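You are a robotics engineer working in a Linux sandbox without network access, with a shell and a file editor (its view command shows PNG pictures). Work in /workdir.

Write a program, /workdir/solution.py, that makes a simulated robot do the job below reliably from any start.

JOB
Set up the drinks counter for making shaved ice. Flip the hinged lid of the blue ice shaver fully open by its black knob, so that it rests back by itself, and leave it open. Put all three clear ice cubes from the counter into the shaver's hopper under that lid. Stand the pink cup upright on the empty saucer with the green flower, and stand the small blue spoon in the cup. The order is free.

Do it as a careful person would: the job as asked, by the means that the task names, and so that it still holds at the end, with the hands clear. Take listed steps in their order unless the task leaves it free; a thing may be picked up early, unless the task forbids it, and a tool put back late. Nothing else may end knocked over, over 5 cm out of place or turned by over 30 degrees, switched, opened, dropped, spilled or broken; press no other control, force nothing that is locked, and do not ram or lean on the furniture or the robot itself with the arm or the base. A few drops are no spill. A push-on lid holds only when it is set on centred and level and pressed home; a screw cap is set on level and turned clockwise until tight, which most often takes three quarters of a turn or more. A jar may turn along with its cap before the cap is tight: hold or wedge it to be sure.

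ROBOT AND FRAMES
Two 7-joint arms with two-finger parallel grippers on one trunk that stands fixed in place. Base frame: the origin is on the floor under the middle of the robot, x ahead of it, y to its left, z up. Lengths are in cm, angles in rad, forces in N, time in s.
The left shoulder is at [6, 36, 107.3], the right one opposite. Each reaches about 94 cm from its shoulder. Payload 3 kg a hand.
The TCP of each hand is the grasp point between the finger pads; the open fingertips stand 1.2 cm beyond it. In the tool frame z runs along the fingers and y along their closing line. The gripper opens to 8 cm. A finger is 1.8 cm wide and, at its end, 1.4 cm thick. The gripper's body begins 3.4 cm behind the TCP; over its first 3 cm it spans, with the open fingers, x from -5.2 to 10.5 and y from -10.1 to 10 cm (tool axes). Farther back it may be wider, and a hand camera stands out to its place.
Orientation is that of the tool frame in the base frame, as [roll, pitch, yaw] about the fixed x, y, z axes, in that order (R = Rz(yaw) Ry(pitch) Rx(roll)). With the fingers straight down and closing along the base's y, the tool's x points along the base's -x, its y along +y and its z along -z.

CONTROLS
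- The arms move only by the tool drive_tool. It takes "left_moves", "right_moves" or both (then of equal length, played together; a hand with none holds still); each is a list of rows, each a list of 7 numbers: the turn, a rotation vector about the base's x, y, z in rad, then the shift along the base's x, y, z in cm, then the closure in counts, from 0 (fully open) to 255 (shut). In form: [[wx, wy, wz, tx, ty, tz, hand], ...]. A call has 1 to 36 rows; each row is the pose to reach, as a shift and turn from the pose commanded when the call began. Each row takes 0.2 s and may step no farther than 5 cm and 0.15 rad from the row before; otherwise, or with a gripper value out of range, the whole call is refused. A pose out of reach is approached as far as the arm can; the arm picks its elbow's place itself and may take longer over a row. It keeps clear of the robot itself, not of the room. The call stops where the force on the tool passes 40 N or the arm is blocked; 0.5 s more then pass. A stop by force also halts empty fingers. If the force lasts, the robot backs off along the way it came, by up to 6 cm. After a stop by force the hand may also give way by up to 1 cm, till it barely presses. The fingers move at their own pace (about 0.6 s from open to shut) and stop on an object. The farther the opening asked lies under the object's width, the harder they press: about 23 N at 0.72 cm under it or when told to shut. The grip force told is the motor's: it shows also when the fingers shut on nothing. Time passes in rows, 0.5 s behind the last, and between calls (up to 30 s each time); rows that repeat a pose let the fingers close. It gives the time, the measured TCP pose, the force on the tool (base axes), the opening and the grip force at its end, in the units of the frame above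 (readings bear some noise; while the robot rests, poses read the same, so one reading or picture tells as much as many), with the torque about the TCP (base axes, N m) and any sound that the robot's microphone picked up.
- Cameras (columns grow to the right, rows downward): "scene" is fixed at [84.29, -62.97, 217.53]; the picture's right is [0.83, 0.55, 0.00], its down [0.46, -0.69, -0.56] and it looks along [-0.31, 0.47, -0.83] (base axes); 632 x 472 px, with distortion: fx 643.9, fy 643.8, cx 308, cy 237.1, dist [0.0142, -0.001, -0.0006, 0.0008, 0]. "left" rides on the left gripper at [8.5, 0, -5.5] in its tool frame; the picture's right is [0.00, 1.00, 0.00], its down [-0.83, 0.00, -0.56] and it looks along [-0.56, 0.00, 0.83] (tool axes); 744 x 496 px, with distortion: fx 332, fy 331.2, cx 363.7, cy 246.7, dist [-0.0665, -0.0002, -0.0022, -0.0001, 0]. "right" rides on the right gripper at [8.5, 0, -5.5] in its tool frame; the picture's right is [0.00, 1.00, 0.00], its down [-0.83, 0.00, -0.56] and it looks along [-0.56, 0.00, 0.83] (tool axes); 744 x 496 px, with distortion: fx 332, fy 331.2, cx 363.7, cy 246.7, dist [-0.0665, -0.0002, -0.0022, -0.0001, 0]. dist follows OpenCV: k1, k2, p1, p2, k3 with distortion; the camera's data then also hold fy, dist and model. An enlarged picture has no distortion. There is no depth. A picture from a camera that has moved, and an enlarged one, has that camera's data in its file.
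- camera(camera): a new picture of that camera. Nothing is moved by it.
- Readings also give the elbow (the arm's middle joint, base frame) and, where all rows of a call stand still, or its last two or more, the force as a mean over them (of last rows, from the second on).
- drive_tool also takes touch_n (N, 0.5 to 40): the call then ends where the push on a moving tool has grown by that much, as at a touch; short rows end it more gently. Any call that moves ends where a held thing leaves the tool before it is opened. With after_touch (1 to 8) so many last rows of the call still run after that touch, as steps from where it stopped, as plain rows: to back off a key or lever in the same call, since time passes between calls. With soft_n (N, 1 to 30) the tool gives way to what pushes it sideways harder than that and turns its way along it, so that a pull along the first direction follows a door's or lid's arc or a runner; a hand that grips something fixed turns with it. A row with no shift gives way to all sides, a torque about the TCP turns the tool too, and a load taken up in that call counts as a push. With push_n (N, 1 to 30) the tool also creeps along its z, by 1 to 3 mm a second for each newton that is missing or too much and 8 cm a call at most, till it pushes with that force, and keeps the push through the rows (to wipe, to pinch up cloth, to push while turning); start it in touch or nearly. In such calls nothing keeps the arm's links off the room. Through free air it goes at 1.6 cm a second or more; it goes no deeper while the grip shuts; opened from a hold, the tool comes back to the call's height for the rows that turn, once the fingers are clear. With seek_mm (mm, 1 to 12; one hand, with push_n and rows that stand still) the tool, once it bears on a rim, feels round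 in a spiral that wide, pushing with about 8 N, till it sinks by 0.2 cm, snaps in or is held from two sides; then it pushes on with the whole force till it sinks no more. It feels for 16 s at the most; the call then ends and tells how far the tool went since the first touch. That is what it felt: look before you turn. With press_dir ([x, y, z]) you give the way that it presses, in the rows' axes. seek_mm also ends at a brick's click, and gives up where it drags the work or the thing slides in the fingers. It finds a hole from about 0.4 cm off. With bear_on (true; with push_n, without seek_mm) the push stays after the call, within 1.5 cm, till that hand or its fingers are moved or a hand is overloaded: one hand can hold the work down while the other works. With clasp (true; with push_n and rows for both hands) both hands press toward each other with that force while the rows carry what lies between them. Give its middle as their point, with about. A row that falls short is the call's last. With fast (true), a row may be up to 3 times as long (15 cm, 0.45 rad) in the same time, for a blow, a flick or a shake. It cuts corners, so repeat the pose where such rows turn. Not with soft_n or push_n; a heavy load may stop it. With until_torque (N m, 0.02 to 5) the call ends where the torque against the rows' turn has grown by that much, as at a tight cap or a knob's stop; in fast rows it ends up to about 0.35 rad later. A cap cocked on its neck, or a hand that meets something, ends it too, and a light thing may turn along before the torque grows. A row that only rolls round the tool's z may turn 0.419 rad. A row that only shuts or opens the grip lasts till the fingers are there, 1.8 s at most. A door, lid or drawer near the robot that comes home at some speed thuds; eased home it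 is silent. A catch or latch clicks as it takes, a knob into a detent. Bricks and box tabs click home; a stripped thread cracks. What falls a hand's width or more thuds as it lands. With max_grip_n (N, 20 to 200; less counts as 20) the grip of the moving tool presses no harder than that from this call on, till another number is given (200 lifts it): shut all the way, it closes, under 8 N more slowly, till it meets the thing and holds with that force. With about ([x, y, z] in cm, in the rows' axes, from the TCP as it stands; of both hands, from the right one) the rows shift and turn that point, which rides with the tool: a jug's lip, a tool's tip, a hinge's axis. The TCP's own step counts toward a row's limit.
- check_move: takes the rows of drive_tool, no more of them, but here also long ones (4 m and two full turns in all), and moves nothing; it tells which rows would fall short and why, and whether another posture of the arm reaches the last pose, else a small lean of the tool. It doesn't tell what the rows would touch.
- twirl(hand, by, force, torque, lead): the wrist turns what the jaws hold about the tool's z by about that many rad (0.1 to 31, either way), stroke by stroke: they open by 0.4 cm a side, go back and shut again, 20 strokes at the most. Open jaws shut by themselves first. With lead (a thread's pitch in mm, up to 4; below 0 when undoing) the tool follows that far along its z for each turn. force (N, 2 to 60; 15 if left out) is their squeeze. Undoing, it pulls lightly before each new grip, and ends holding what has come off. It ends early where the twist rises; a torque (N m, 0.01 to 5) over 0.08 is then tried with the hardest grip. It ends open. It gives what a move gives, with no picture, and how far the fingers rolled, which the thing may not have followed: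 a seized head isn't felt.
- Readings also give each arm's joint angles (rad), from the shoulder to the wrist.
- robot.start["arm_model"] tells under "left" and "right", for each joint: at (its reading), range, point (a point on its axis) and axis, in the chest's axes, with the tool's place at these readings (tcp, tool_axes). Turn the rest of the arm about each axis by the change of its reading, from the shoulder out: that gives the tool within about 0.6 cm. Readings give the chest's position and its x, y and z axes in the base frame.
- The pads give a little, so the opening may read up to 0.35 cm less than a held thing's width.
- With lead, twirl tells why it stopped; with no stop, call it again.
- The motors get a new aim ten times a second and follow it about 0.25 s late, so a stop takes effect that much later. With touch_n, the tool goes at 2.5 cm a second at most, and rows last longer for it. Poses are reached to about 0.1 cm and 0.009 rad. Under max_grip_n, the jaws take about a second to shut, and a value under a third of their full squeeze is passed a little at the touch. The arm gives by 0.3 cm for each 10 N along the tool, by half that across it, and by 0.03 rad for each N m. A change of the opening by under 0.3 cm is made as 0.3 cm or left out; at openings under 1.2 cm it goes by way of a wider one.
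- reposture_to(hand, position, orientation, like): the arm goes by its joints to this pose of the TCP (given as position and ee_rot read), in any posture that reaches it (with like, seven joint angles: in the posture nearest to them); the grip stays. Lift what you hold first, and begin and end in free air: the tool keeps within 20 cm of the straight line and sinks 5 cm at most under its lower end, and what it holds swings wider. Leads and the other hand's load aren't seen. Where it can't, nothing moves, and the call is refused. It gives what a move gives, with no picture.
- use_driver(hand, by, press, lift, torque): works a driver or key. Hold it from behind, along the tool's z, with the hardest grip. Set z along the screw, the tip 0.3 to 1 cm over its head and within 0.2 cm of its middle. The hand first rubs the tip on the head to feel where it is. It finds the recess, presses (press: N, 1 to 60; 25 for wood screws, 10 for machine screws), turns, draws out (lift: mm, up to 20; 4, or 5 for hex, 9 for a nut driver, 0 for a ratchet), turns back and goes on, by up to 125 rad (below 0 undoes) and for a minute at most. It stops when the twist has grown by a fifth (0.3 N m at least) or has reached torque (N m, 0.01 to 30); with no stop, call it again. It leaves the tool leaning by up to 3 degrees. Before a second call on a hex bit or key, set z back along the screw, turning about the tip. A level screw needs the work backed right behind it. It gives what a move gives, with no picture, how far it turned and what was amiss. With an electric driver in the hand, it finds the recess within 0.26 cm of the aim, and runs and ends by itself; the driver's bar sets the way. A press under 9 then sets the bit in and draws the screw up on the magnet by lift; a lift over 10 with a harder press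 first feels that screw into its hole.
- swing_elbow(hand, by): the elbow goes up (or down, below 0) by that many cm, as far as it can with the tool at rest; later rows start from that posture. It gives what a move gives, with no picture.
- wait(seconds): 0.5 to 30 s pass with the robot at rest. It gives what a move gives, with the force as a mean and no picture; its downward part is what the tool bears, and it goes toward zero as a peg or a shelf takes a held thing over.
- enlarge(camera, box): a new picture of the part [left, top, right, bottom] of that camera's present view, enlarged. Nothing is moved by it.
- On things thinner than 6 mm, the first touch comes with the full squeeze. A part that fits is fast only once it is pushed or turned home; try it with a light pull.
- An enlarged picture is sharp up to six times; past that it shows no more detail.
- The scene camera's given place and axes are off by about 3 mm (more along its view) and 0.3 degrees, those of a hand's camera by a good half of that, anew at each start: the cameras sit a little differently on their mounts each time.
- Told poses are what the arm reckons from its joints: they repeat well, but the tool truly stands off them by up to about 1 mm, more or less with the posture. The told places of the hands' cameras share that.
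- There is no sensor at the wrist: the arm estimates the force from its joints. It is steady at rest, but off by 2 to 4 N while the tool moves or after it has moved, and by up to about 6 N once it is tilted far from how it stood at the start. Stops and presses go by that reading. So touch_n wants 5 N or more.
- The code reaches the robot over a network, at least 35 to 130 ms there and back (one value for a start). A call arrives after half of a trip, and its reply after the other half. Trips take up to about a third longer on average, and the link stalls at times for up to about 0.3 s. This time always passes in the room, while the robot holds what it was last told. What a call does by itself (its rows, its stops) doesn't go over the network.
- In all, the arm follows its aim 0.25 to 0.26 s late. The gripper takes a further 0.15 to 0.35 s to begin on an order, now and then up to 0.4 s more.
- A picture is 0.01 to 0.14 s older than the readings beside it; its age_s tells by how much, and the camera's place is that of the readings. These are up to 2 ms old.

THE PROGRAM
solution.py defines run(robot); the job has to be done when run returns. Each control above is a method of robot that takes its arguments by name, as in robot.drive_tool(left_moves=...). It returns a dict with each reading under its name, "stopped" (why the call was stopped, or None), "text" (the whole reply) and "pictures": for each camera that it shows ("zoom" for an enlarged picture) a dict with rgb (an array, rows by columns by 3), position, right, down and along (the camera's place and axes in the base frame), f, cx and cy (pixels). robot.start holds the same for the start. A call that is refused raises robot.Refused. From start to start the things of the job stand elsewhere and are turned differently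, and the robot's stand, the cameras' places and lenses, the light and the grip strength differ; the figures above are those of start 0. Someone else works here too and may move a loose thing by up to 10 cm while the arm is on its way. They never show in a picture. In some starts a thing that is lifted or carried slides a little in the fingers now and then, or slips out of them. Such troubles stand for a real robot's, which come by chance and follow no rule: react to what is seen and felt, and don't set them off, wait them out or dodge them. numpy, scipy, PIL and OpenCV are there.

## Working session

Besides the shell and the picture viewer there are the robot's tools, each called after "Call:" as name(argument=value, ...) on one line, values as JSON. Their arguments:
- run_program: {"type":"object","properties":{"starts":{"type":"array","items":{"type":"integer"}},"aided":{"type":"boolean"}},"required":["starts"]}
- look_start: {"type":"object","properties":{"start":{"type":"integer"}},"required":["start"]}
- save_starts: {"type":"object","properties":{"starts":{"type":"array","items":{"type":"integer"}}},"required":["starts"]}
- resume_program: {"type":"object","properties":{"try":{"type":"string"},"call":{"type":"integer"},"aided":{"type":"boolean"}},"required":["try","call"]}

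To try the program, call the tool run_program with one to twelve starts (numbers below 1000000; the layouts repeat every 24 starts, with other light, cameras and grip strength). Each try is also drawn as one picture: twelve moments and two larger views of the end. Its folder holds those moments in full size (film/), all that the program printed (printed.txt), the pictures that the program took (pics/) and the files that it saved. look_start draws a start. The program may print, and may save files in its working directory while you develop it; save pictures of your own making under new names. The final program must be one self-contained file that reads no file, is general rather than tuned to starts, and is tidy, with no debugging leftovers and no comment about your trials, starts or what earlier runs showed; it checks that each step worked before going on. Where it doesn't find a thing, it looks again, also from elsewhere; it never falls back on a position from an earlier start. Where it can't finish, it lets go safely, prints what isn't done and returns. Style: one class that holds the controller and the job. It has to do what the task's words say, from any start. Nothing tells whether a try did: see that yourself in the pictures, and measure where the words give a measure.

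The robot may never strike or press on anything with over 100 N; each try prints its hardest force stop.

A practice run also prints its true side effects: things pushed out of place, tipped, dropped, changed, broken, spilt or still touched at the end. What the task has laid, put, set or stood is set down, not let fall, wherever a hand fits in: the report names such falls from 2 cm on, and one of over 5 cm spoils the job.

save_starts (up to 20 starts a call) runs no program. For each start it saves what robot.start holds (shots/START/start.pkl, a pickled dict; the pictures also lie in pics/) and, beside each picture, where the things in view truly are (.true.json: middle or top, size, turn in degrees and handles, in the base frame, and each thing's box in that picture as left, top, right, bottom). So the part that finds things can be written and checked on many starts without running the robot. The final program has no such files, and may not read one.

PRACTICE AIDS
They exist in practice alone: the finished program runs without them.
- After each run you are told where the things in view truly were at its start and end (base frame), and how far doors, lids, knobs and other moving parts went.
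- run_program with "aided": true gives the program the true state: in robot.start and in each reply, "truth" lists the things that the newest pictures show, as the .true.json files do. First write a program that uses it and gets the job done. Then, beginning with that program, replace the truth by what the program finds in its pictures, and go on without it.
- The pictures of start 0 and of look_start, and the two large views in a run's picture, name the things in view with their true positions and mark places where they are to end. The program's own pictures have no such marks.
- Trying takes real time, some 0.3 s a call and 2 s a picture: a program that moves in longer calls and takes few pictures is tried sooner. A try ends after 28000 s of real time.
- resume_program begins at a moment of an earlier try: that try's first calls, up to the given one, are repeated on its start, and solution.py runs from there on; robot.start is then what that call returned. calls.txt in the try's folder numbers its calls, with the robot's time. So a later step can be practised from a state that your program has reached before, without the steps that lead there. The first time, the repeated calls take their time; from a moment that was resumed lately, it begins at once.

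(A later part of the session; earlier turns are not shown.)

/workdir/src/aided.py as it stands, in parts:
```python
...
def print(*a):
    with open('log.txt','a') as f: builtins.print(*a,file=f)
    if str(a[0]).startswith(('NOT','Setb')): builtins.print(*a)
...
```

```bash
cd /workdir && mkdir -p v && rm -f v/a.png && python3 -c "
from PIL import Image
import glob
d='runs/027_start165/pics/'
fs=['063_left.png','064_zoom.png','092_right.png','093_zoom.png','115_right.png','116_zoom.png']
ims=[Image.open(d+f).convert('RGB') for f in fs]
print([i.size for i in ims])
W=Image.new('RGB',(1488,1488))
for k,i in enumerate(ims):
    i.thumbnail((744,496)); W.paste(i,((k%2)*744,(k//2)*496))
W.save('v/a.png')
"; ls runs/027_start165/pics | grep png | tr '\n' ' '; ls runs/027_start165/film; cat runs/027_start165/printed.txt
```

```text
[(744, 496), (744, 500), (744, 496), (744, 500), (744, 496), (744, 500)]
000_left.png 000_right.png 000_scene.png 007_right.png 009_right.png 013_left.png 015_left.png 016_scene.png 020_right.png 021_zoom.png 025_right.png 026_zoom.png 037_right.png 038_zoom.png 045_right.png 046_zoom.png 053_left.png 063_left.png 064_zoom.png 082_right.png 092_right.png 093_zoom.png 106_right.png 115_right.png 116_zoom.png 128_right.png 135_right.png 136_zoom.png 146_left.png 149_left.png 159_left.png 160_zoom.png 166_left.png 169_right.png 170_zoom.png 173_right.png 175_right.png 178_left.png 180_left.png 181_scene.png 186_right.png 00_0s.png
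01_20s.png
02_42s.png
03_63s.png
04_87s.png
05_104s.png
06_132s.png
07_155s.png
08_186s.png
09_219s.png
10_264s.png
11_296s.png
Done: the lid is fully open.
Done: all ice cubes are in the hopper.
Done: the cup stands on the saucer.
Done: the spoon stands in the cup.
```

View /workdir/v/a.png

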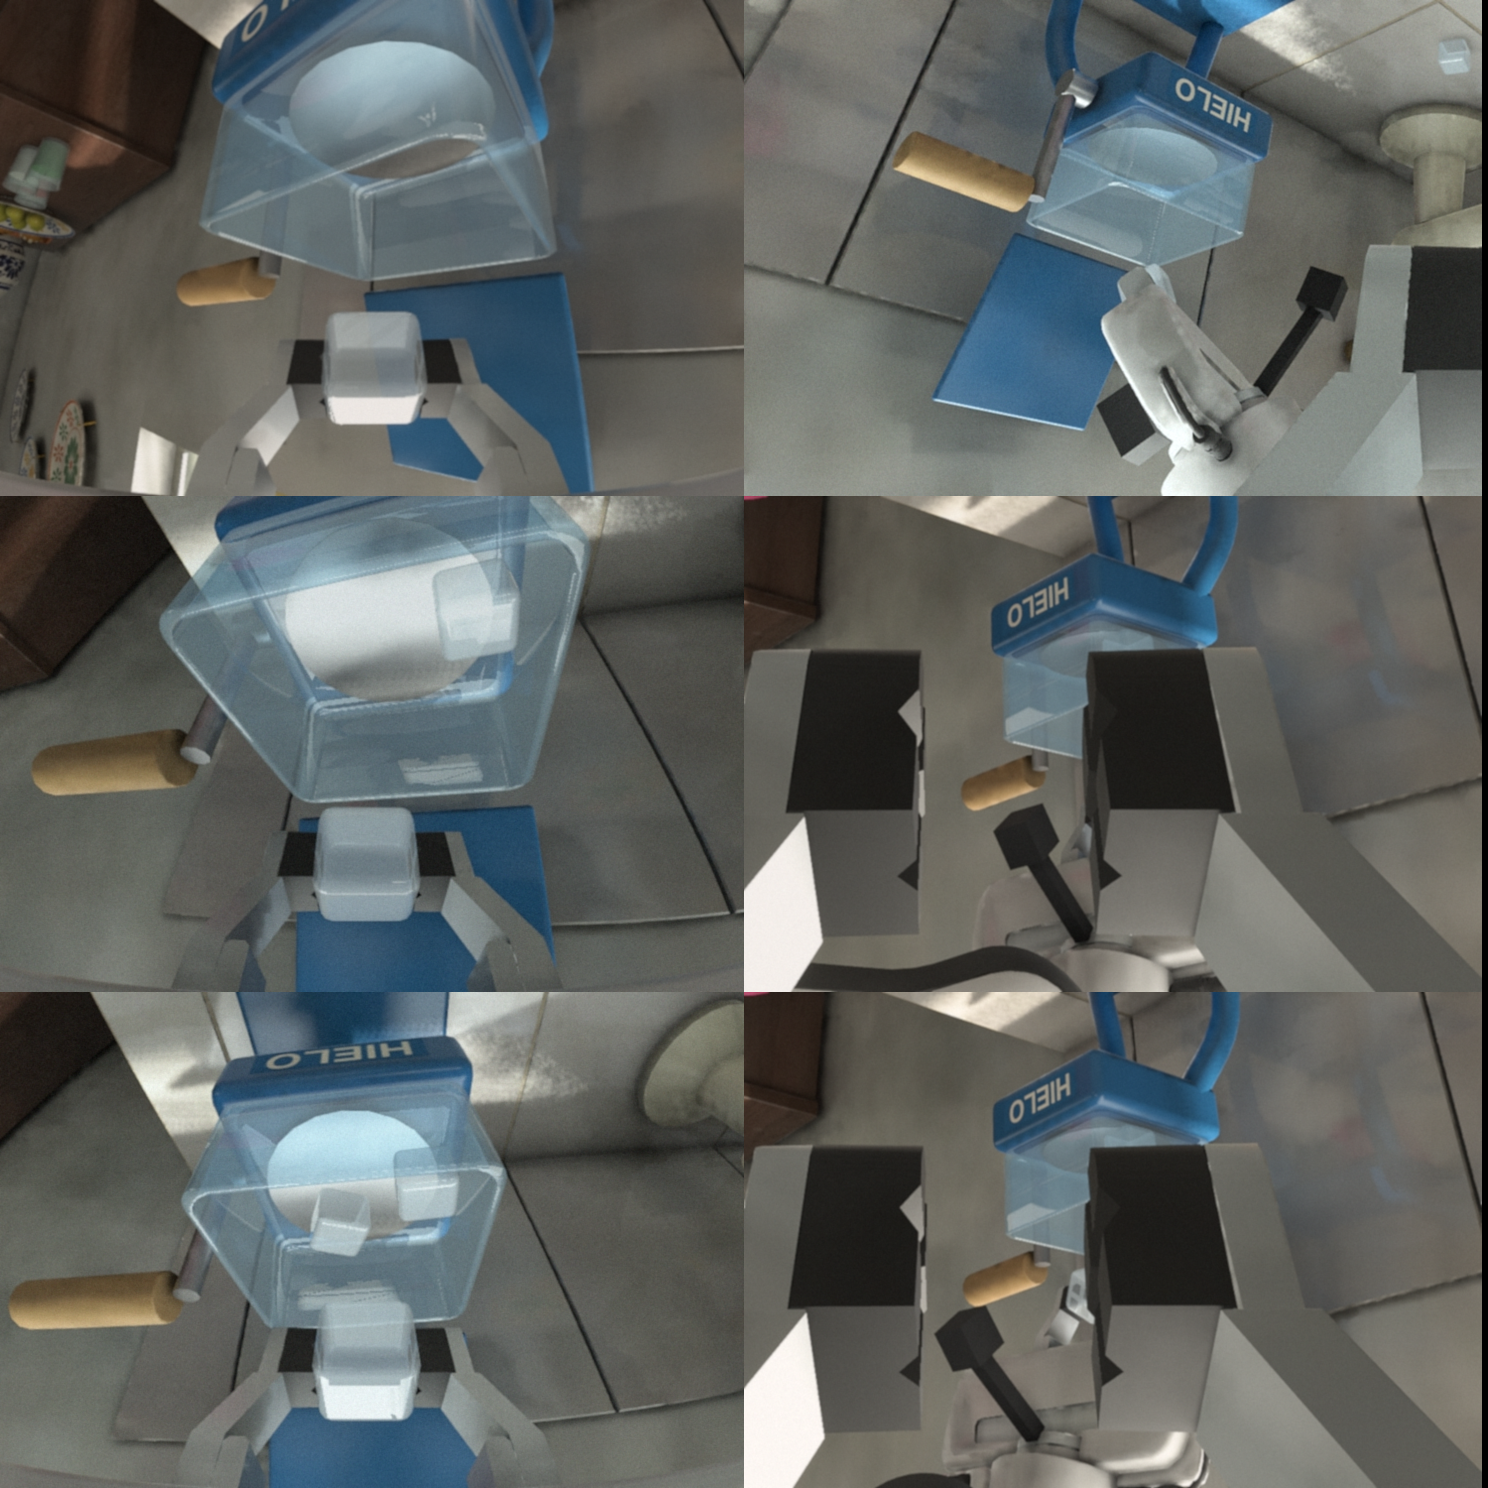

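```bash
cd /workdir && cat vt.py; echo ------; cat t54.py; echo -----; cat src/p2_arm.py
```

```text
# vision test helpers
import numpy as np,cv2,glob,time,itertools
from data import *
exec(open('src/p0_head.py').read()+open('src/p1_vision.py').read()+open('src/p1b_looks.py').read()+open('src/p2_arm.py').read()+'\n'+open('src/p3a_find.py').read()+open('src/p3_look.py').read()+open('src/p4_job.py').read())
np.set_printoptions(precision=2,suppress=True,linewidth=170)
def truths(d):
    o={}
    for t in things(d,'ice shaver lid'):
        f=np.array(t['pivot'])-HINGE; o['shaver']=[(f,np.eye(3))]; R=turn(LEFT,float(t['now'])); o['lid']=[(f+HINGE-R@HINGE,R)]; o['angle']=t['now']; o['grater']=[(f+[4,38,0],np.eye(3))]
    for t in things(d,'sundae cup'): o['cup']=[(np.array(t['centre'])-3.3*UP,np.eye(3))]
    for t in things(d,'talavera saucer'):
        if t['centre'][1]<38: o['saucer']=[(np.array(t['centre'])-UP,np.eye(3))]
    for t in things(d,'enamel spoon'): o['spoon']=[(np.array(t['centre']),turn(UP,t['yaw'])@turn(LEFT,float(t['tilt'])))]
    for t in things(d,'ice cube'): o.setdefault('cube',[]).append((np.array(t['centre']),turn(UP,t['yaw'])))
    return o
def overlay(view,items,zoom=1):
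    im=cv2.resize(view['rgb'][:,:,::-1],None,fx=zoom,fy=zoom,interpolation=cv2.INTER_CUBIC)
    for name,(p,R),col in items:
        m,s,a,b=np.moveaxis(LOOKS[name]['edges'],1,0); eye=R.T@(view['position']-p)
        on=(((eye-m)*a).sum(1)>0)!=(((eye-m)*b).sum(1)>0)
        uv,dep=project(view,placed(m[on],p,R))
        for u in (uv[dep>1]+0.5)*zoom-0.5:
            if abs(u).max()<5000: cv2.circle(im,tuple(int(x) for x in (u*16).round()),16,col,-1,cv2.LINE_AA,4)
    return im
def crop(im,view,c,r,zoom=1,size=300):
    uv,dep=project(view,np.array(c,float)); h=r*view['f']/dep*zoom; uv=uv*zoom
    M=np.array([[1,0,h-uv[0]],[0,1,h-uv[1]]])*(size/(2*h)); return cv2.warpAffine(im,M,(size,size),flags=cv2.INTER_AREA)
def tile(ims,cols,out='v/a.png'):
    ims=list(ims)
    while len(ims)%cols: ims.append(ims[0]*0)
    cv2.imwrite(out,np.vstack([np.hstack(ims[i:i+cols]) for i in range(0,len(ims),cols)]))

ST=pickle.load(open('shots/0/start.pkl','rb'))
class R0: start=ST
BOT=ShavedIceSetup(R0)
def reset():
    b=BOT; b.shaver=b.grater=b.saucer=b.cup=b.spoon=None; b.lid=0.0; b.cubes=[]; b.front=None; return b
MOUNT={}
def mkview(d,cal=True):
    run=d['path'].rsplit('/',1)[0]
    if cal and run not in MOUNT:
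        BOT.mount={h:np.zeros(3) for h in HANDS}
        for h in HANDS: BOT.check_mount(h,mkview(next(runshots('top_'+h,run)),False))
        MOUNT[run]=BOT.mount
    if cal: BOT.mount=MOUNT[run]
    r={}
    for h in HANDS:
        r[h+'_joint angles']=d['joints'][h]; r[h+'_grip_width']=d['widths'][h]; r[h+'_position']=d['poses'][h][0]; r[h+'_ee_rot']=Rotation.from_matrix(d['poses'][h][1]).as_euler('xyz')
    BOT.reading=r; return BOT.as_view(d['view'],d['camera'])
def startviews(n):
    BOT.reading=pickle.load(open(f'shots/{n}/start.pkl','rb')); ds=startshots(n)
    return [BOT.as_view(d['view'],d['camera']) for d in ds],{k:v for d in ds for k,v in truths(d).items()}
def know(T):
    b=reset()
    if 'shaver' in T: b.shaver=T['shaver'][0]; b.grater=T['grater'][0]; b.lid=T['angle']
    return b
def err(f,t,sym=360):
    y=np.degrees(np.arctan2(f[1][1,0],f[1][0,0])-np.arctan2(t[1][1,0],t[1][0,0])); return np.r_[(f[0]-t[0])[:2],(y+sym/2)%sym-sym/2]
def restore(d):
    """the bot as it was when shot d was taken"""
    b=BOT; b.mount=d['mount']; r={'t':d['t']}
    for h in HANDS:
        r[h+'_joint angles']=d['joints'][h]; r[h+'_grip_width']=d['widths'][h]; r[h+'_position']=d['poses'][h][0]; r[h+'_ee_rot']=Rotation.from_matrix(d['poses'][h][1]).as_euler('xyz'); r[h+'_grip_force']=0
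    b.reading=r
    for k,v in d['state'].items(): setattr(b,k,list(v) if isinstance(v,list) else v)
    b.load={h:(l and dict(l)) for h,l in d['load'].items()}; b.aim={h:b.pose(h) for h in HANDS}
    return b.as_view(d['view'],d['camera'])
def groups(pat,runs):
    G={}
    for d in runshots(pat,runs): G.setdefault((d['path'].rsplit('/',1)[0],d['t']),[]).append(d)
    return list(G.values())
------
# can the held spoon always be put aside, whatever the believed sag?
from t43 import *
import t40
class Done(Exception): pass
def stop(how):
    def f(hand,*a,**k):
        if how=='hop':
            if a[0] is None: raise RuntimeError('no plan')
            b.route(hand,a[0]['joints'][0])
        raise Done(how)
    return f
b.carry=stop('carry'); b.begin_loaded=stop('hop')
def test(label,hand):
    g=b.load[hand]['first_grasp']; tool=b.pose(hand); ag=compose(tool,inverse(g)); o=[]
    for piv in (-40,None,25,55):
        R=turn(ag[1][:,1],float(piv or 0)); b.load[hand]['grasp']=g if piv is None else compose(inverse((tool[0]+R@(ag[0]-tool[0]),R@ag[1])),tool)
        t=time.process_time()
        try: b.put_aside(hand,b.held_frame(hand)[0])
        except Done as e: r=str(e)+('*' if b.load[hand]['grasp'] is g and piv else '')
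        except RuntimeError as e: r='FAIL '+str(e)
        o.append('%s %.0fs'%(r,time.process_time()-t))
    print(label,hand,o,flush=True)
import sys; part=int(sys.argv[1])
t40.setup(part); b.spoon=None; g0=t40.grasp_of(-4.8,12,180)
b.load={'left':dict(name='spoon',shape=SPOON_BALLS,widths=(0.3,1.4),grasp=g0,first_grasp=g0),'right':None}; test('154','left')
for n,run in enumerate(sorted(glob.glob('runs/02[01]_*'))):
    if n%2!=part: continue
    for G in groups('look_at_spoon_and_cup',run)[:1]:
        restore(G[0]); hand=[h for h in HANDS if b.load[h]]
        if hand: test(run[5:],hand[0])
-----
class ShavedIceSetup:
    """The controller and the job. A step that goes wrong raises RuntimeError and is tried again."""

    def __init__(self, robot):
        self.robot = robot
        self.reading = robot.start
        self.random = np.random.default_rng(0)
        self.arms = {hand: self.arm_model(hand) for hand in HANDS}
        self.parked = {hand: self.rest_posture(hand) for hand in HANDS}
        self.aim = {hand: self.pose(hand) for hand in HANDS}
        self.opening = dict.fromkeys(HANDS, OPEN)
        self.load = dict.fromkeys(HANDS)
        self.mount = {hand: np.zeros(3) for hand in HANDS}
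        self.front = self.end = self.shaver = self.grater = None
        self.grater_merit = LOOKS["grater"]["sure"]
        self.saucer = self.cup = self.spoon = None
        self.lid, self.lid_felt_home = 0.0, False
        self.cubes, self.hopper_spots, self.empty_places = [], [], []
        self.loaded = self.scans = 0

    # ---------------------------------------------------------------- kinematics

    def arm_model(self, hand):
        """The arm's joint points and axes and its tool pose, as they stand with all joints at zero."""
        told = self.robot.start["arm_model"][hand]
        chest = np.array(self.robot.start["chest position"])
        points, axes = np.array(told["point"]) + chest, unit(told["axis"])
        tcp, tool = np.array(told["tcp"]) + chest, np.array(told["tool_axes"]).T
        for joint, angle in enumerate(told["at"]):
            back, pivot = turn(axes[joint], -np.degrees(angle)), points[joint].copy()
            points[joint:], axes[joint:] = (points[joint:] - pivot) @ back.T + pivot, axes[joint:] @ back.T
            tcp, tool = back @ (tcp - pivot) + pivot, back @ tool
        return {"points": points, "axes": axes, "cross": np.array([np.cross(np.eye(3), a) for a in axes]),
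                "tcp": tcp, "tool": Rotation.from_matrix(tool).as_matrix(), "limits": np.array(told["range"]).T,
                "balls": points[5] + ARM_BALLS[:, 1:4] * [1, -SIDE[hand], 1]}

    def links(self, hand, joints):
        """Rotation and shift of each link away from the zero posture, and the tool pose."""
        arm = self.arms[hand]
        sin, cos = np.sin(joints)[..., None, None], np.cos(joints)[..., None, None]
        own = np.eye(3) + sin * arm["cross"] + (1 - cos) * (arm["cross"] @ arm["cross"])
        rotations, shifts = [np.eye(3)], [np.zeros(3)]
        for joint, point in enumerate(arm["points"]):
            rotations.append(rotations[-1] @ own[..., joint, :, :])
            shifts.append(shifts[-1] + rotations[-2] @ point - rotations[-1] @ point)
        tool = rotations[-1] @ arm["tcp"] + shifts[-1], rotations[-1] @ arm["tool"]
        return np.stack(rotations[1:], -3), np.stack(shifts[1:], -2), tool

    def solve(self, hand, joints, positions, axes, rounds):
        """Least-motion IK, which is how the arm itself moves. Gives the joints and which of them fit."""
        arm = self.arms[hand]
        for left_to_do in range(rounds, -1, -1):
            rotations, shifts, (tcp, tool) = self.links(hand, joints)
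            error = np.concatenate([(positions - tcp) / 50, turn_between(tool, axes)], -1)
            if not left_to_do:
                return joints, np.abs(error).max(-1) < 0.002
            along, at = apply(rotations, arm["axes"]), apply(rotations, arm["points"]) + shifts
            effect = np.concatenate([np.cross(along, tcp[..., None, :] - at) / 50, along], -1)
            damping = (1e-5 + 0.05 * np.sum(error ** 2, -1))[..., None, None] * np.eye(6)
            step = (effect @ np.linalg.solve(np.swapaxes(effect, -1, -2) @ effect + damping, error[..., None]))[..., 0]
            step /= np.maximum(1, np.abs(step).max(-1, keepdims=True) / 0.5)
            joints = np.clip(joints + step, arm["limits"][0] + 0.08, arm["limits"][1] - 0.08)

    def seeds(self, hand, positions, axes):
        """Rough postures (n, k, 7), with the elbow in different places, that point at the poses."""
        arm = self.arms[hand]
        way = positions - arm["points"][0]
        joints = np.repeat(SEEDS[None], len(way), 0)
        joints[..., 0] -= SIDE[hand] * np.arctan2(way[:, 1], way[:, 0])[:, None]
        rotations, _, (_, tool) = self.links(hand, joints)
        roll = np.sum(turn_between(tool, axes[:, None]) * (rotations[..., 6, :, :] @ arm["axes"][6]), -1)
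        middle = arm["limits"][:, 6].mean()
        joints[..., 6] = np.clip((roll - middle + np.pi) % (2 * np.pi) - np.pi + middle, *arm["limits"][:, 6])
        return joints

    def in_reach(self, hand, positions, axes):
        way = positions - WRIST_BACK * axes[..., 2] - self.arms[hand]["points"][0]
        along = np.sum(way * axes[..., 2], -1)
        across = np.sqrt(np.maximum(np.sum(way ** 2, -1) - along ** 2, 0))
        return np.hypot(along, across - WRIST_OFFSET) < WRIST_REACH

    def forearm(self, hand, joints):
        """Centres of the forearm's balls, and the tool pose."""
        rotations, shifts, tool = self.links(hand, joints)
        link = ARM_BALLS[:, 0].astype(int)
        return apply(rotations[..., link, :, :], self.arms[hand]["balls"]) + shifts[..., link, :], tool

    def rest_posture(self, hand):
        """The posture in which the arm waits at its side, with its camera overlooking the counter."""
        pose = viewpoint(np.array([24.0, 46.0 * SIDE[hand], 141.0]), np.array([58.0, 0.0, COUNTER + 8]), -UP)
        return self.solve(hand, REST_POSTURE, *pose, 40)[0]

    def joints(self, hand):
        return np.array(self.reading[hand + "_joint angles"])

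    def pose(self, hand):
        return (np.array(self.reading[hand + "_position"]),
                Rotation.from_euler("xyz", self.reading[hand + "_ee_rot"]).as_matrix())

    def width(self, hand):
        return self.reading[hand + "_grip_width"]

    @staticmethod
    def other(hand):
        return HANDS[1 - HANDS.index(hand)]

    # ---------------------------------------------------------------- the model of the room

    def lid_frame(self, angles):
        """The frame in which the lid, opened by these angles, has the coordinates of the shut lid."""
        foot, axes = self.shaver
        swung = axes @ turn(LEFT, angles)
        return foot + axes @ HINGE - swung @ HINGE, swung

    def lid_plate(self, angle):
        return box([-5.4, -5.5, 26.05], [5.5, 5.5, 26.6], *self.lid_frame(angle))

    def solids(self, without=(), only=None):
        """Everything that stands on or behind the counter, as far as it is known."""
        parts = {"wall": [box([(self.front or 20.0) + COUNTER_DEPTH, -150, 0], [200, 150, 250])]}
        if self.shaver is not None:
            wall = box([HOPPER_HALF, -6.2, HOPPER_FLOOR - 1], [6.2, 6.2, 26])
            foot, axes = self.shaver
            parts["shaver"] = [box([-10, -9, 0], [10, 9, 1.5], foot, axes),
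                               box([-6.2, -6.2, 15.4], [6.2, 6.2, HOPPER_FLOOR], foot, axes),
                               rod([0, -7.6, 16.5], [0, -7.6, 26.9], 1.0, foot, axes),
                               rod([0, -7.9, 26.5], [0, -16.6, 26.5], 1.6, foot, axes)]
            parts["legs"] = [rod([low[0], y, low[1]], [high[0], y, high[1]], 1.5, foot, axes) for y in (-6, 6)
                             for low, high in (((7, 0), (8.5, 9)), ((8.6, 8), (4.5, 16)))]
            parts["hopper"] = [(foot + a @ wall[0], a, wall[2], False) for a in axes @ turn(UP, np.arange(4) * 90)]
            knob = rod(KNOB - 2 * UP, KNOB + 0.6 * UP, 1.1, *self.lid_frame(self.lid))
            parts["lid"] = [self.lid_plate(self.lid), knob]
        if self.grater is not None:
            parts["grater"] = [rod([0, 0, 0], [0, 0, 3], 7, *self.grater), rod([0, 0, 0], [0, 0, 12], 3, *self.grater),
                               rod([-11.6, 0, 15.5], [3.2, 0, 15.5], 4.6, *self.grater),
                               box([-7.7, -3.7, 15], [-0.3, 3.7, 25.7], *self.grater),
                               box([3, -1.7, 14], [12.5, 1.7, 24.7], *self.grater)]
        if self.saucer is not None:
            parts["saucer"] = [rod([0, 0, 0], [0, 0, SAUCER_HEIGHT], SAUCER_RADIUS, self.saucer)]
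        if self.cup is not None:
            parts["cup"] = [rod([0, 0, 0], [0, 0, CUP_HEIGHT], CUP_RIM, *self.cup)]
        if self.spoon is not None:
            parts["spoon"] = [box([-SPOON_HALF, -0.6, -0.2], [3, 0.6, 0.2], *self.spoon),
                              box([3, -1.4, -0.2], [SPOON_HALF, 1.4, 0.2], *self.spoon)]
        parts["cubes"] = [box(-CUBE_HALF, CUBE_HALF, *cube) for cube in self.cubes]
        return [solid for name, solids in parts.items() if name not in without and (only is None or name in only)
                for solid in solids]

    def arm_solids(self, hand, joints):
        """Coarse solids round one arm, for the other arm to keep away from."""
        balls, (tcp, tool) = self.forearm(hand, joints)
        elbow, wrist = balls[:2].mean(0), balls[10]
        past = 5 * unit(wrist - elbow)
        return [rod(self.arms[hand]["points"][0] - 10 * UP, elbow, 11), rod(elbow - 2 * past, wrist + past, 11),
                box([-7, -12, -31], [13, 12, 3], tcp, tool)]

    def tool_balls(self, hand, width):
        """Balls round the hand and what it holds."""
        load = self.load[hand]
        if load is None:
            return hand_balls(width)
        centres = placed(load["shape"][:, :3], *inverse(load["grasp"]))
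        return np.r_[hand_balls(width), np.c_[centres, load["shape"][:, 3]]]

    # ---------------------------------------------------------------- planning

    def choose(self, hands, path, cost, balls, solids, margin=0.35, floor=COUNTER + 0.3, lid=None, from_here=False):
        """Picks the best of a batch of strokes (n, m waypoints), with the arm and the posture for it.

        The balls ride on the tool and keep the margin from the solids. With lid, the angles (n, m)
        at which the lid stands on the way, they also keep out of the moving lid.
        """
        positions, axes = path
        best = None
        for hand in hands:
            around = solids + self.arm_solids(self.other(hand), self.parked[self.other(hand)])
            queue = [i for i in np.argsort(cost) if self.in_reach(hand, positions[i], axes[i]).all()]
            ready, rounds_left = [], 3
            while queue and rounds_left and (best is None or cost[queue[0]] < best["cost"]):
                batch, queue = np.array(queue[:60]), queue[60:]
                points = placed(balls[:, :3], positions[batch], axes[batch])[:, int(from_here):]
                room = gaps(points, balls[:, 3], around).min(1) - margin
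                fits = (room > 0) & ((points[..., 2] - balls[:, 3]).min((1, 2)) > floor)
                if lid is not None:
                    origins, frames = self.lid_frame(lid[batch])
                    as_shut = placed((points - origins[..., None, :]) @ frames, *self.shaver)
                    fits &= gaps(as_shut, balls[:, 3], [self.lid_plate(0.0)]).min(1) > -0.02
                ready += zip(batch[fits], cost[batch[fits]] + 1.5 * np.exp(-room[fits] / 0.7))
                if len(ready) >= 40 or not queue or (best and cost[queue[0]] >= best["cost"]):
                    plan = self.best_posture(hand, path, ready, around, from_here) if ready else None
                    if plan and (best is None or plan["cost"] < best["cost"]):
                        best = plan
                    ready, rounds_left = [], rounds_left - (best is not None)
        return best

    def best_posture(self, hand, path, candidates, solids, from_here):
        """Follows the candidate strokes (index, cost) with the whole arm; gives the cheapest as a plan."""
        index, cost = (np.array(column) for column in zip(*candidates))
        now, limits = self.joints(hand), self.arms[hand]["limits"]
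        joints = np.tile(now, (len(index), 1, 1))
        if not from_here:
            joints = np.concatenate([joints, self.seeds(hand, path[0][index, 0], path[1][index, 0])], 1)
        index, cost = np.repeat(index, joints.shape[1]), np.repeat(cost, joints.shape[1])
        trail = joints.reshape(-1, 1, 7)
        for step in range(path[0].shape[1]):
            joints, fits = self.solve(hand, trail[:, -1], path[0][index, step], path[1][index, step], 4 if step else 22)
            fits &= joints[:, 3] > 0.62
            if step:
                fits &= np.abs(joints - trail[:, -1]).max(1) < 0.45
            trail, index, cost = np.concatenate([trail, joints[:, None]], 1)[fits], index[fits], cost[fits]
            if not len(index):
                return None
        trail = trail[:, 1:]
        room = gaps(self.forearm(hand, trail)[0], ARM_BALLS[:, 4], solids + [COUNTER_SOLID])
        room = room[:, int(from_here):].min(1) - 0.8
        slack = np.minimum(trail - limits[0], limits[1] - trail).min((1, 2))
        effort = 0.25 * np.abs(trail[:, 0] - now).max(1) + 0.1 * np.abs(np.diff(trail, axis=1)).max(2, initial=0).sum(1)
        twisted = 0.15 * np.abs(trail[:, 0, [2, 4]]).sum(1)
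        cost = cost + 2 * np.exp(-room / 1.5) + 2 * np.exp(-slack / 0.15) + effort + twisted
        if not np.any(room > 0):
            return None
        pick = np.argmin(np.where(room > 0, cost, np.inf))
        return {"hand": hand, "index": index[pick], "cost": cost[pick], "joints": trail[pick],
                "positions": path[0][index[pick]], "axes": path[1][index[pick]]}

    def route(self, hand, goal):
        """Postures that lead to the goal through free air, with straight lines of the joints between."""
        start, limits = self.joints(hand), self.arms[hand]["limits"]
        balls = self.tool_balls(hand, self.width(hand))
        radii = np.r_[balls[:, 3], ARM_BALLS[:, 4]]
        solids = self.solids() + self.arm_solids(self.other(hand), self.joints(self.other(hand))) + [COUNTER_SOLID]

        def room(joints):
            forearm, tool = self.forearm(hand, joints)
            return gaps(np.concatenate([placed(balls[:, :3], *tool), forearm], -2), radii, solids)

        def passable(first, last):
            count = int(np.abs(last - first).max() / 0.03) + 3
            line = np.linspace(first, last, count)
            tcp = self.links(hand, line)[2][0]
            wanted = np.minimum(2.5, np.minimum(ends[0] + 4 * np.abs(line - start).max(1),
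                                                ends[1] + 4 * np.abs(line - goal).max(1)) - 0.25)
            return (np.linalg.norm(tcp - np.linspace(tcp[0], tcp[-1], count), axis=1).max() < 17
                    and tcp[:, 2].min() > min(tcp[0, 2], tcp[-1, 2]) - 4
                    and (self.load[hand] is None or self.over_counter(tcp, 1.0).all()
                         or not self.over_counter(tcp[[0, -1]], 3.0).all())
                    and np.all(room(line[::5]) > wanted[::5]) and np.all(room(line) > wanted))

        def extended(ways, via):
            nearest = sorted(ways[1:], key=lambda way: np.linalg.norm(way[-1] - via) + 0.3 * len(way))[:3]
            return next((way + [via] for way in ways[:1] + nearest if passable(way[-1], via)), None)

        ends = room(np.array([start, goal]))
        if passable(start, goal):
            return [goal]
        from_start, from_goal = [[start]], [[goal]]
        for attempt, spread in enumerate((0.12, 0.2, 0.3, 0.45, 0.6) * 2):
            if attempt == 2:
                for ways in (from_start, from_goal):
                    ways += [ways[0] + [via] for via in self.drawn_back(hand, ways[0][0]) if passable(ways[0][0], via)]
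            vias = self.random.normal(start + self.random.uniform(0, 1, (120, 1)) * (goal - start), spread)
            vias = np.clip(vias, limits[0] + 0.15, limits[1] - 0.15)
            vias = vias[(room(vias) > 3) & (vias[:, 3] > 0.7) & (vias[:, 3] < 2.75)]
            detour = np.linalg.norm(vias - start, axis=1) + np.linalg.norm(vias - goal, axis=1)
            for via in vias[np.argsort(detour)][:40]:
                before, after = extended(from_start, via), extended(from_goal, via)
                if before and after:
                    return before[1:] + after[-2::-1]
                from_start += [before] if before else []
                from_goal += [after] if after else []
        raise RuntimeError("no free way for the %s arm" % hand)

    def drawn_back(self, hand, joints):
        """Postures like the given one, with the tool nearer to the robot or higher."""
        position, axes = self.links(hand, joints)[2]
        shifts = combinations([-22, -11, 0], [-8, 0, 8], [2, 10, 20]).T
        joints, fits = self.solve(hand, np.tile(joints, (len(shifts), 1)), position + shifts, axes, 8)
        return joints[fits & (joints[:, 3] > 0.7)]

    def over_counter(self, points, margin):
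        return ((points[..., 0] > self.front + margin) & (points[..., 0] < self.front + COUNTER_DEPTH - margin)
                & (points[..., 1] > self.end + margin))

    # ---------------------------------------------------------------- moving

    def settle(self, hand, reply, position, axes):
        """Takes in the reply to a move; tells whether the tool got to where it was sent, as near as its load allows."""
        self.reading = reply
        at, turned = self.pose(hand)
        give = 1 + np.linalg.norm(reply[hand + "_contact_force"]) / 20
        arrived = (not reply["stopped"] and np.linalg.norm(at - position) < 0.6 * give
                   and np.linalg.norm(turn_between(turned, axes)) < 0.05 * give)
        self.aim[hand] = (position, axes) if arrived else (at, turned)
        return arrived

    def glide(self, hand, positions, axes, pace=3.0, **options):
        """Drives the tool through the waypoints, by at most pace cm a row. Tells whether it got through."""
        keys = [self.aim[hand]] + list(zip(np.reshape(positions, (-1, 3)), np.reshape(axes, (-1, 3, 3))))
        lengths = [max(np.linalg.norm(p1 - p0) / pace, np.linalg.norm(turn_between(r0, r1)) / min(0.14, 0.05 * pace))
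                   for (p0, r0), (p1, r1) in zip(keys, keys[1:])]
        positions, axes = stroke(keys, [max(1, int(np.ceil(length - 0.02))) for length in lengths])
        closure = round(255 * (1 - self.opening[hand] / OPEN))
        for first in range(1, len(positions), 36):
            part, (at, turned) = slice(first, first + 36), self.aim[hand]
            rows = np.c_[turn_between(turned, axes[part]), positions[part] - at]
            reply = self.robot.drive_tool(**{hand + "_moves": [row + [closure] for row in rows.tolist()]}, **options)
            if not self.settle(hand, reply, positions[part][-1], axes[part][-1]):
                return False
        return True

    def move(self, hand, positions, axes, pace=3.0, **options):
        if not self.glide(hand, positions, axes, pace, **options):
            raise RuntimeError("the %s hand was held up (%s)" % (hand, self.reading["stopped"] or "it fell short"))

    def grip(self, hand, opening):
        """Sends the fingers to this opening and gives the width at which they stop."""
        if opening != self.opening[hand]:
            self.opening[hand] = opening
            self.glide(hand, *self.aim[hand])
        return self.width(hand)

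    def hop(self, hand, joints, splits=2):
        """Moves the joints straight to a posture; in halves, or by rows, where the arm refuses that."""
        position, axes = self.links(hand, joints)[2]
        try:
            reply = self.robot.reposture_to(hand=hand, position=position.tolist(), like=joints.tolist(),
                                            orientation=Rotation.from_matrix(axes).as_euler("xyz").tolist())
        except self.robot.Refused:
            if not splits:
                return self.move(hand, *self.links(hand, np.linspace(self.joints(hand), joints, 4)[1:])[2])
            self.hop(hand, (self.joints(hand) + joints) / 2, splits - 1)
            return self.hop(hand, joints, splits - 1)
        if not self.settle(hand, reply, position, axes):
            raise RuntimeError("the %s arm was held up (%s)" % (hand, reply["stopped"] or "it fell short"))

    def travel(self, hand, goal):
        """Takes the arm through free air into a posture."""
        if np.abs(goal - self.joints(hand)).max() > 0.04:
            for joints in self.route(hand, goal):
                self.hop(hand, joints)

    def park(self, hand):
        self.travel(hand, self.parked[hand])

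    def begin(self, plan, opening=None):
        """Parks the other arm and brings this one to the first pose of its plan."""
        if plan is None:
            raise RuntimeError("no clear motion was found")
        hand = plan["hand"]
        if opening is not None and self.load[hand] is not None:
            raise RuntimeError("the %s hand is not free" % hand)
        self.park(self.other(hand))
        if opening is not None:
            self.grip(hand, opening)
        if np.abs(plan["joints"][0] - self.joints(hand)).max() < 0.06:
            self.move(hand, plan["positions"][0], plan["axes"][0])
        else:
            self.travel(hand, plan["joints"][0])
        return hand, plan["positions"], plan["axes"]

    def back_off(self, hand):
        """Draws the tool out of a tight place by the shortest way that gains room."""
        at, axes = self.aim[hand] = self.pose(hand)
        balls = self.tool_balls(hand, self.width(hand))
        solids = self.solids() + [COUNTER_SOLID]
        ways = np.r_[[-axes[:, 2], UP], unit(self.random.normal(size=(80, 3)) - axes[:, 2] + 0.5 * UP)]
        positions, turns = stroke([(at, axes), (at + 7 * ways, axes)], [7])
        room = gaps(placed(balls[:, :3], positions, turns), balls[:, 3], solids)
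        if room[0, 0] > 2:
            return
        merit = np.minimum(room, 2.5).mean(1) + 3 * np.minimum(room.min(1) - room[:, 0], 0) + 0.3 * ways @ ways[0]
        best = np.argmax(np.where(self.in_reach(hand, positions, turns)[:, 1:].all(1), merit, -np.inf))
        self.glide(hand, positions[best, -1], axes, 1.5)
```

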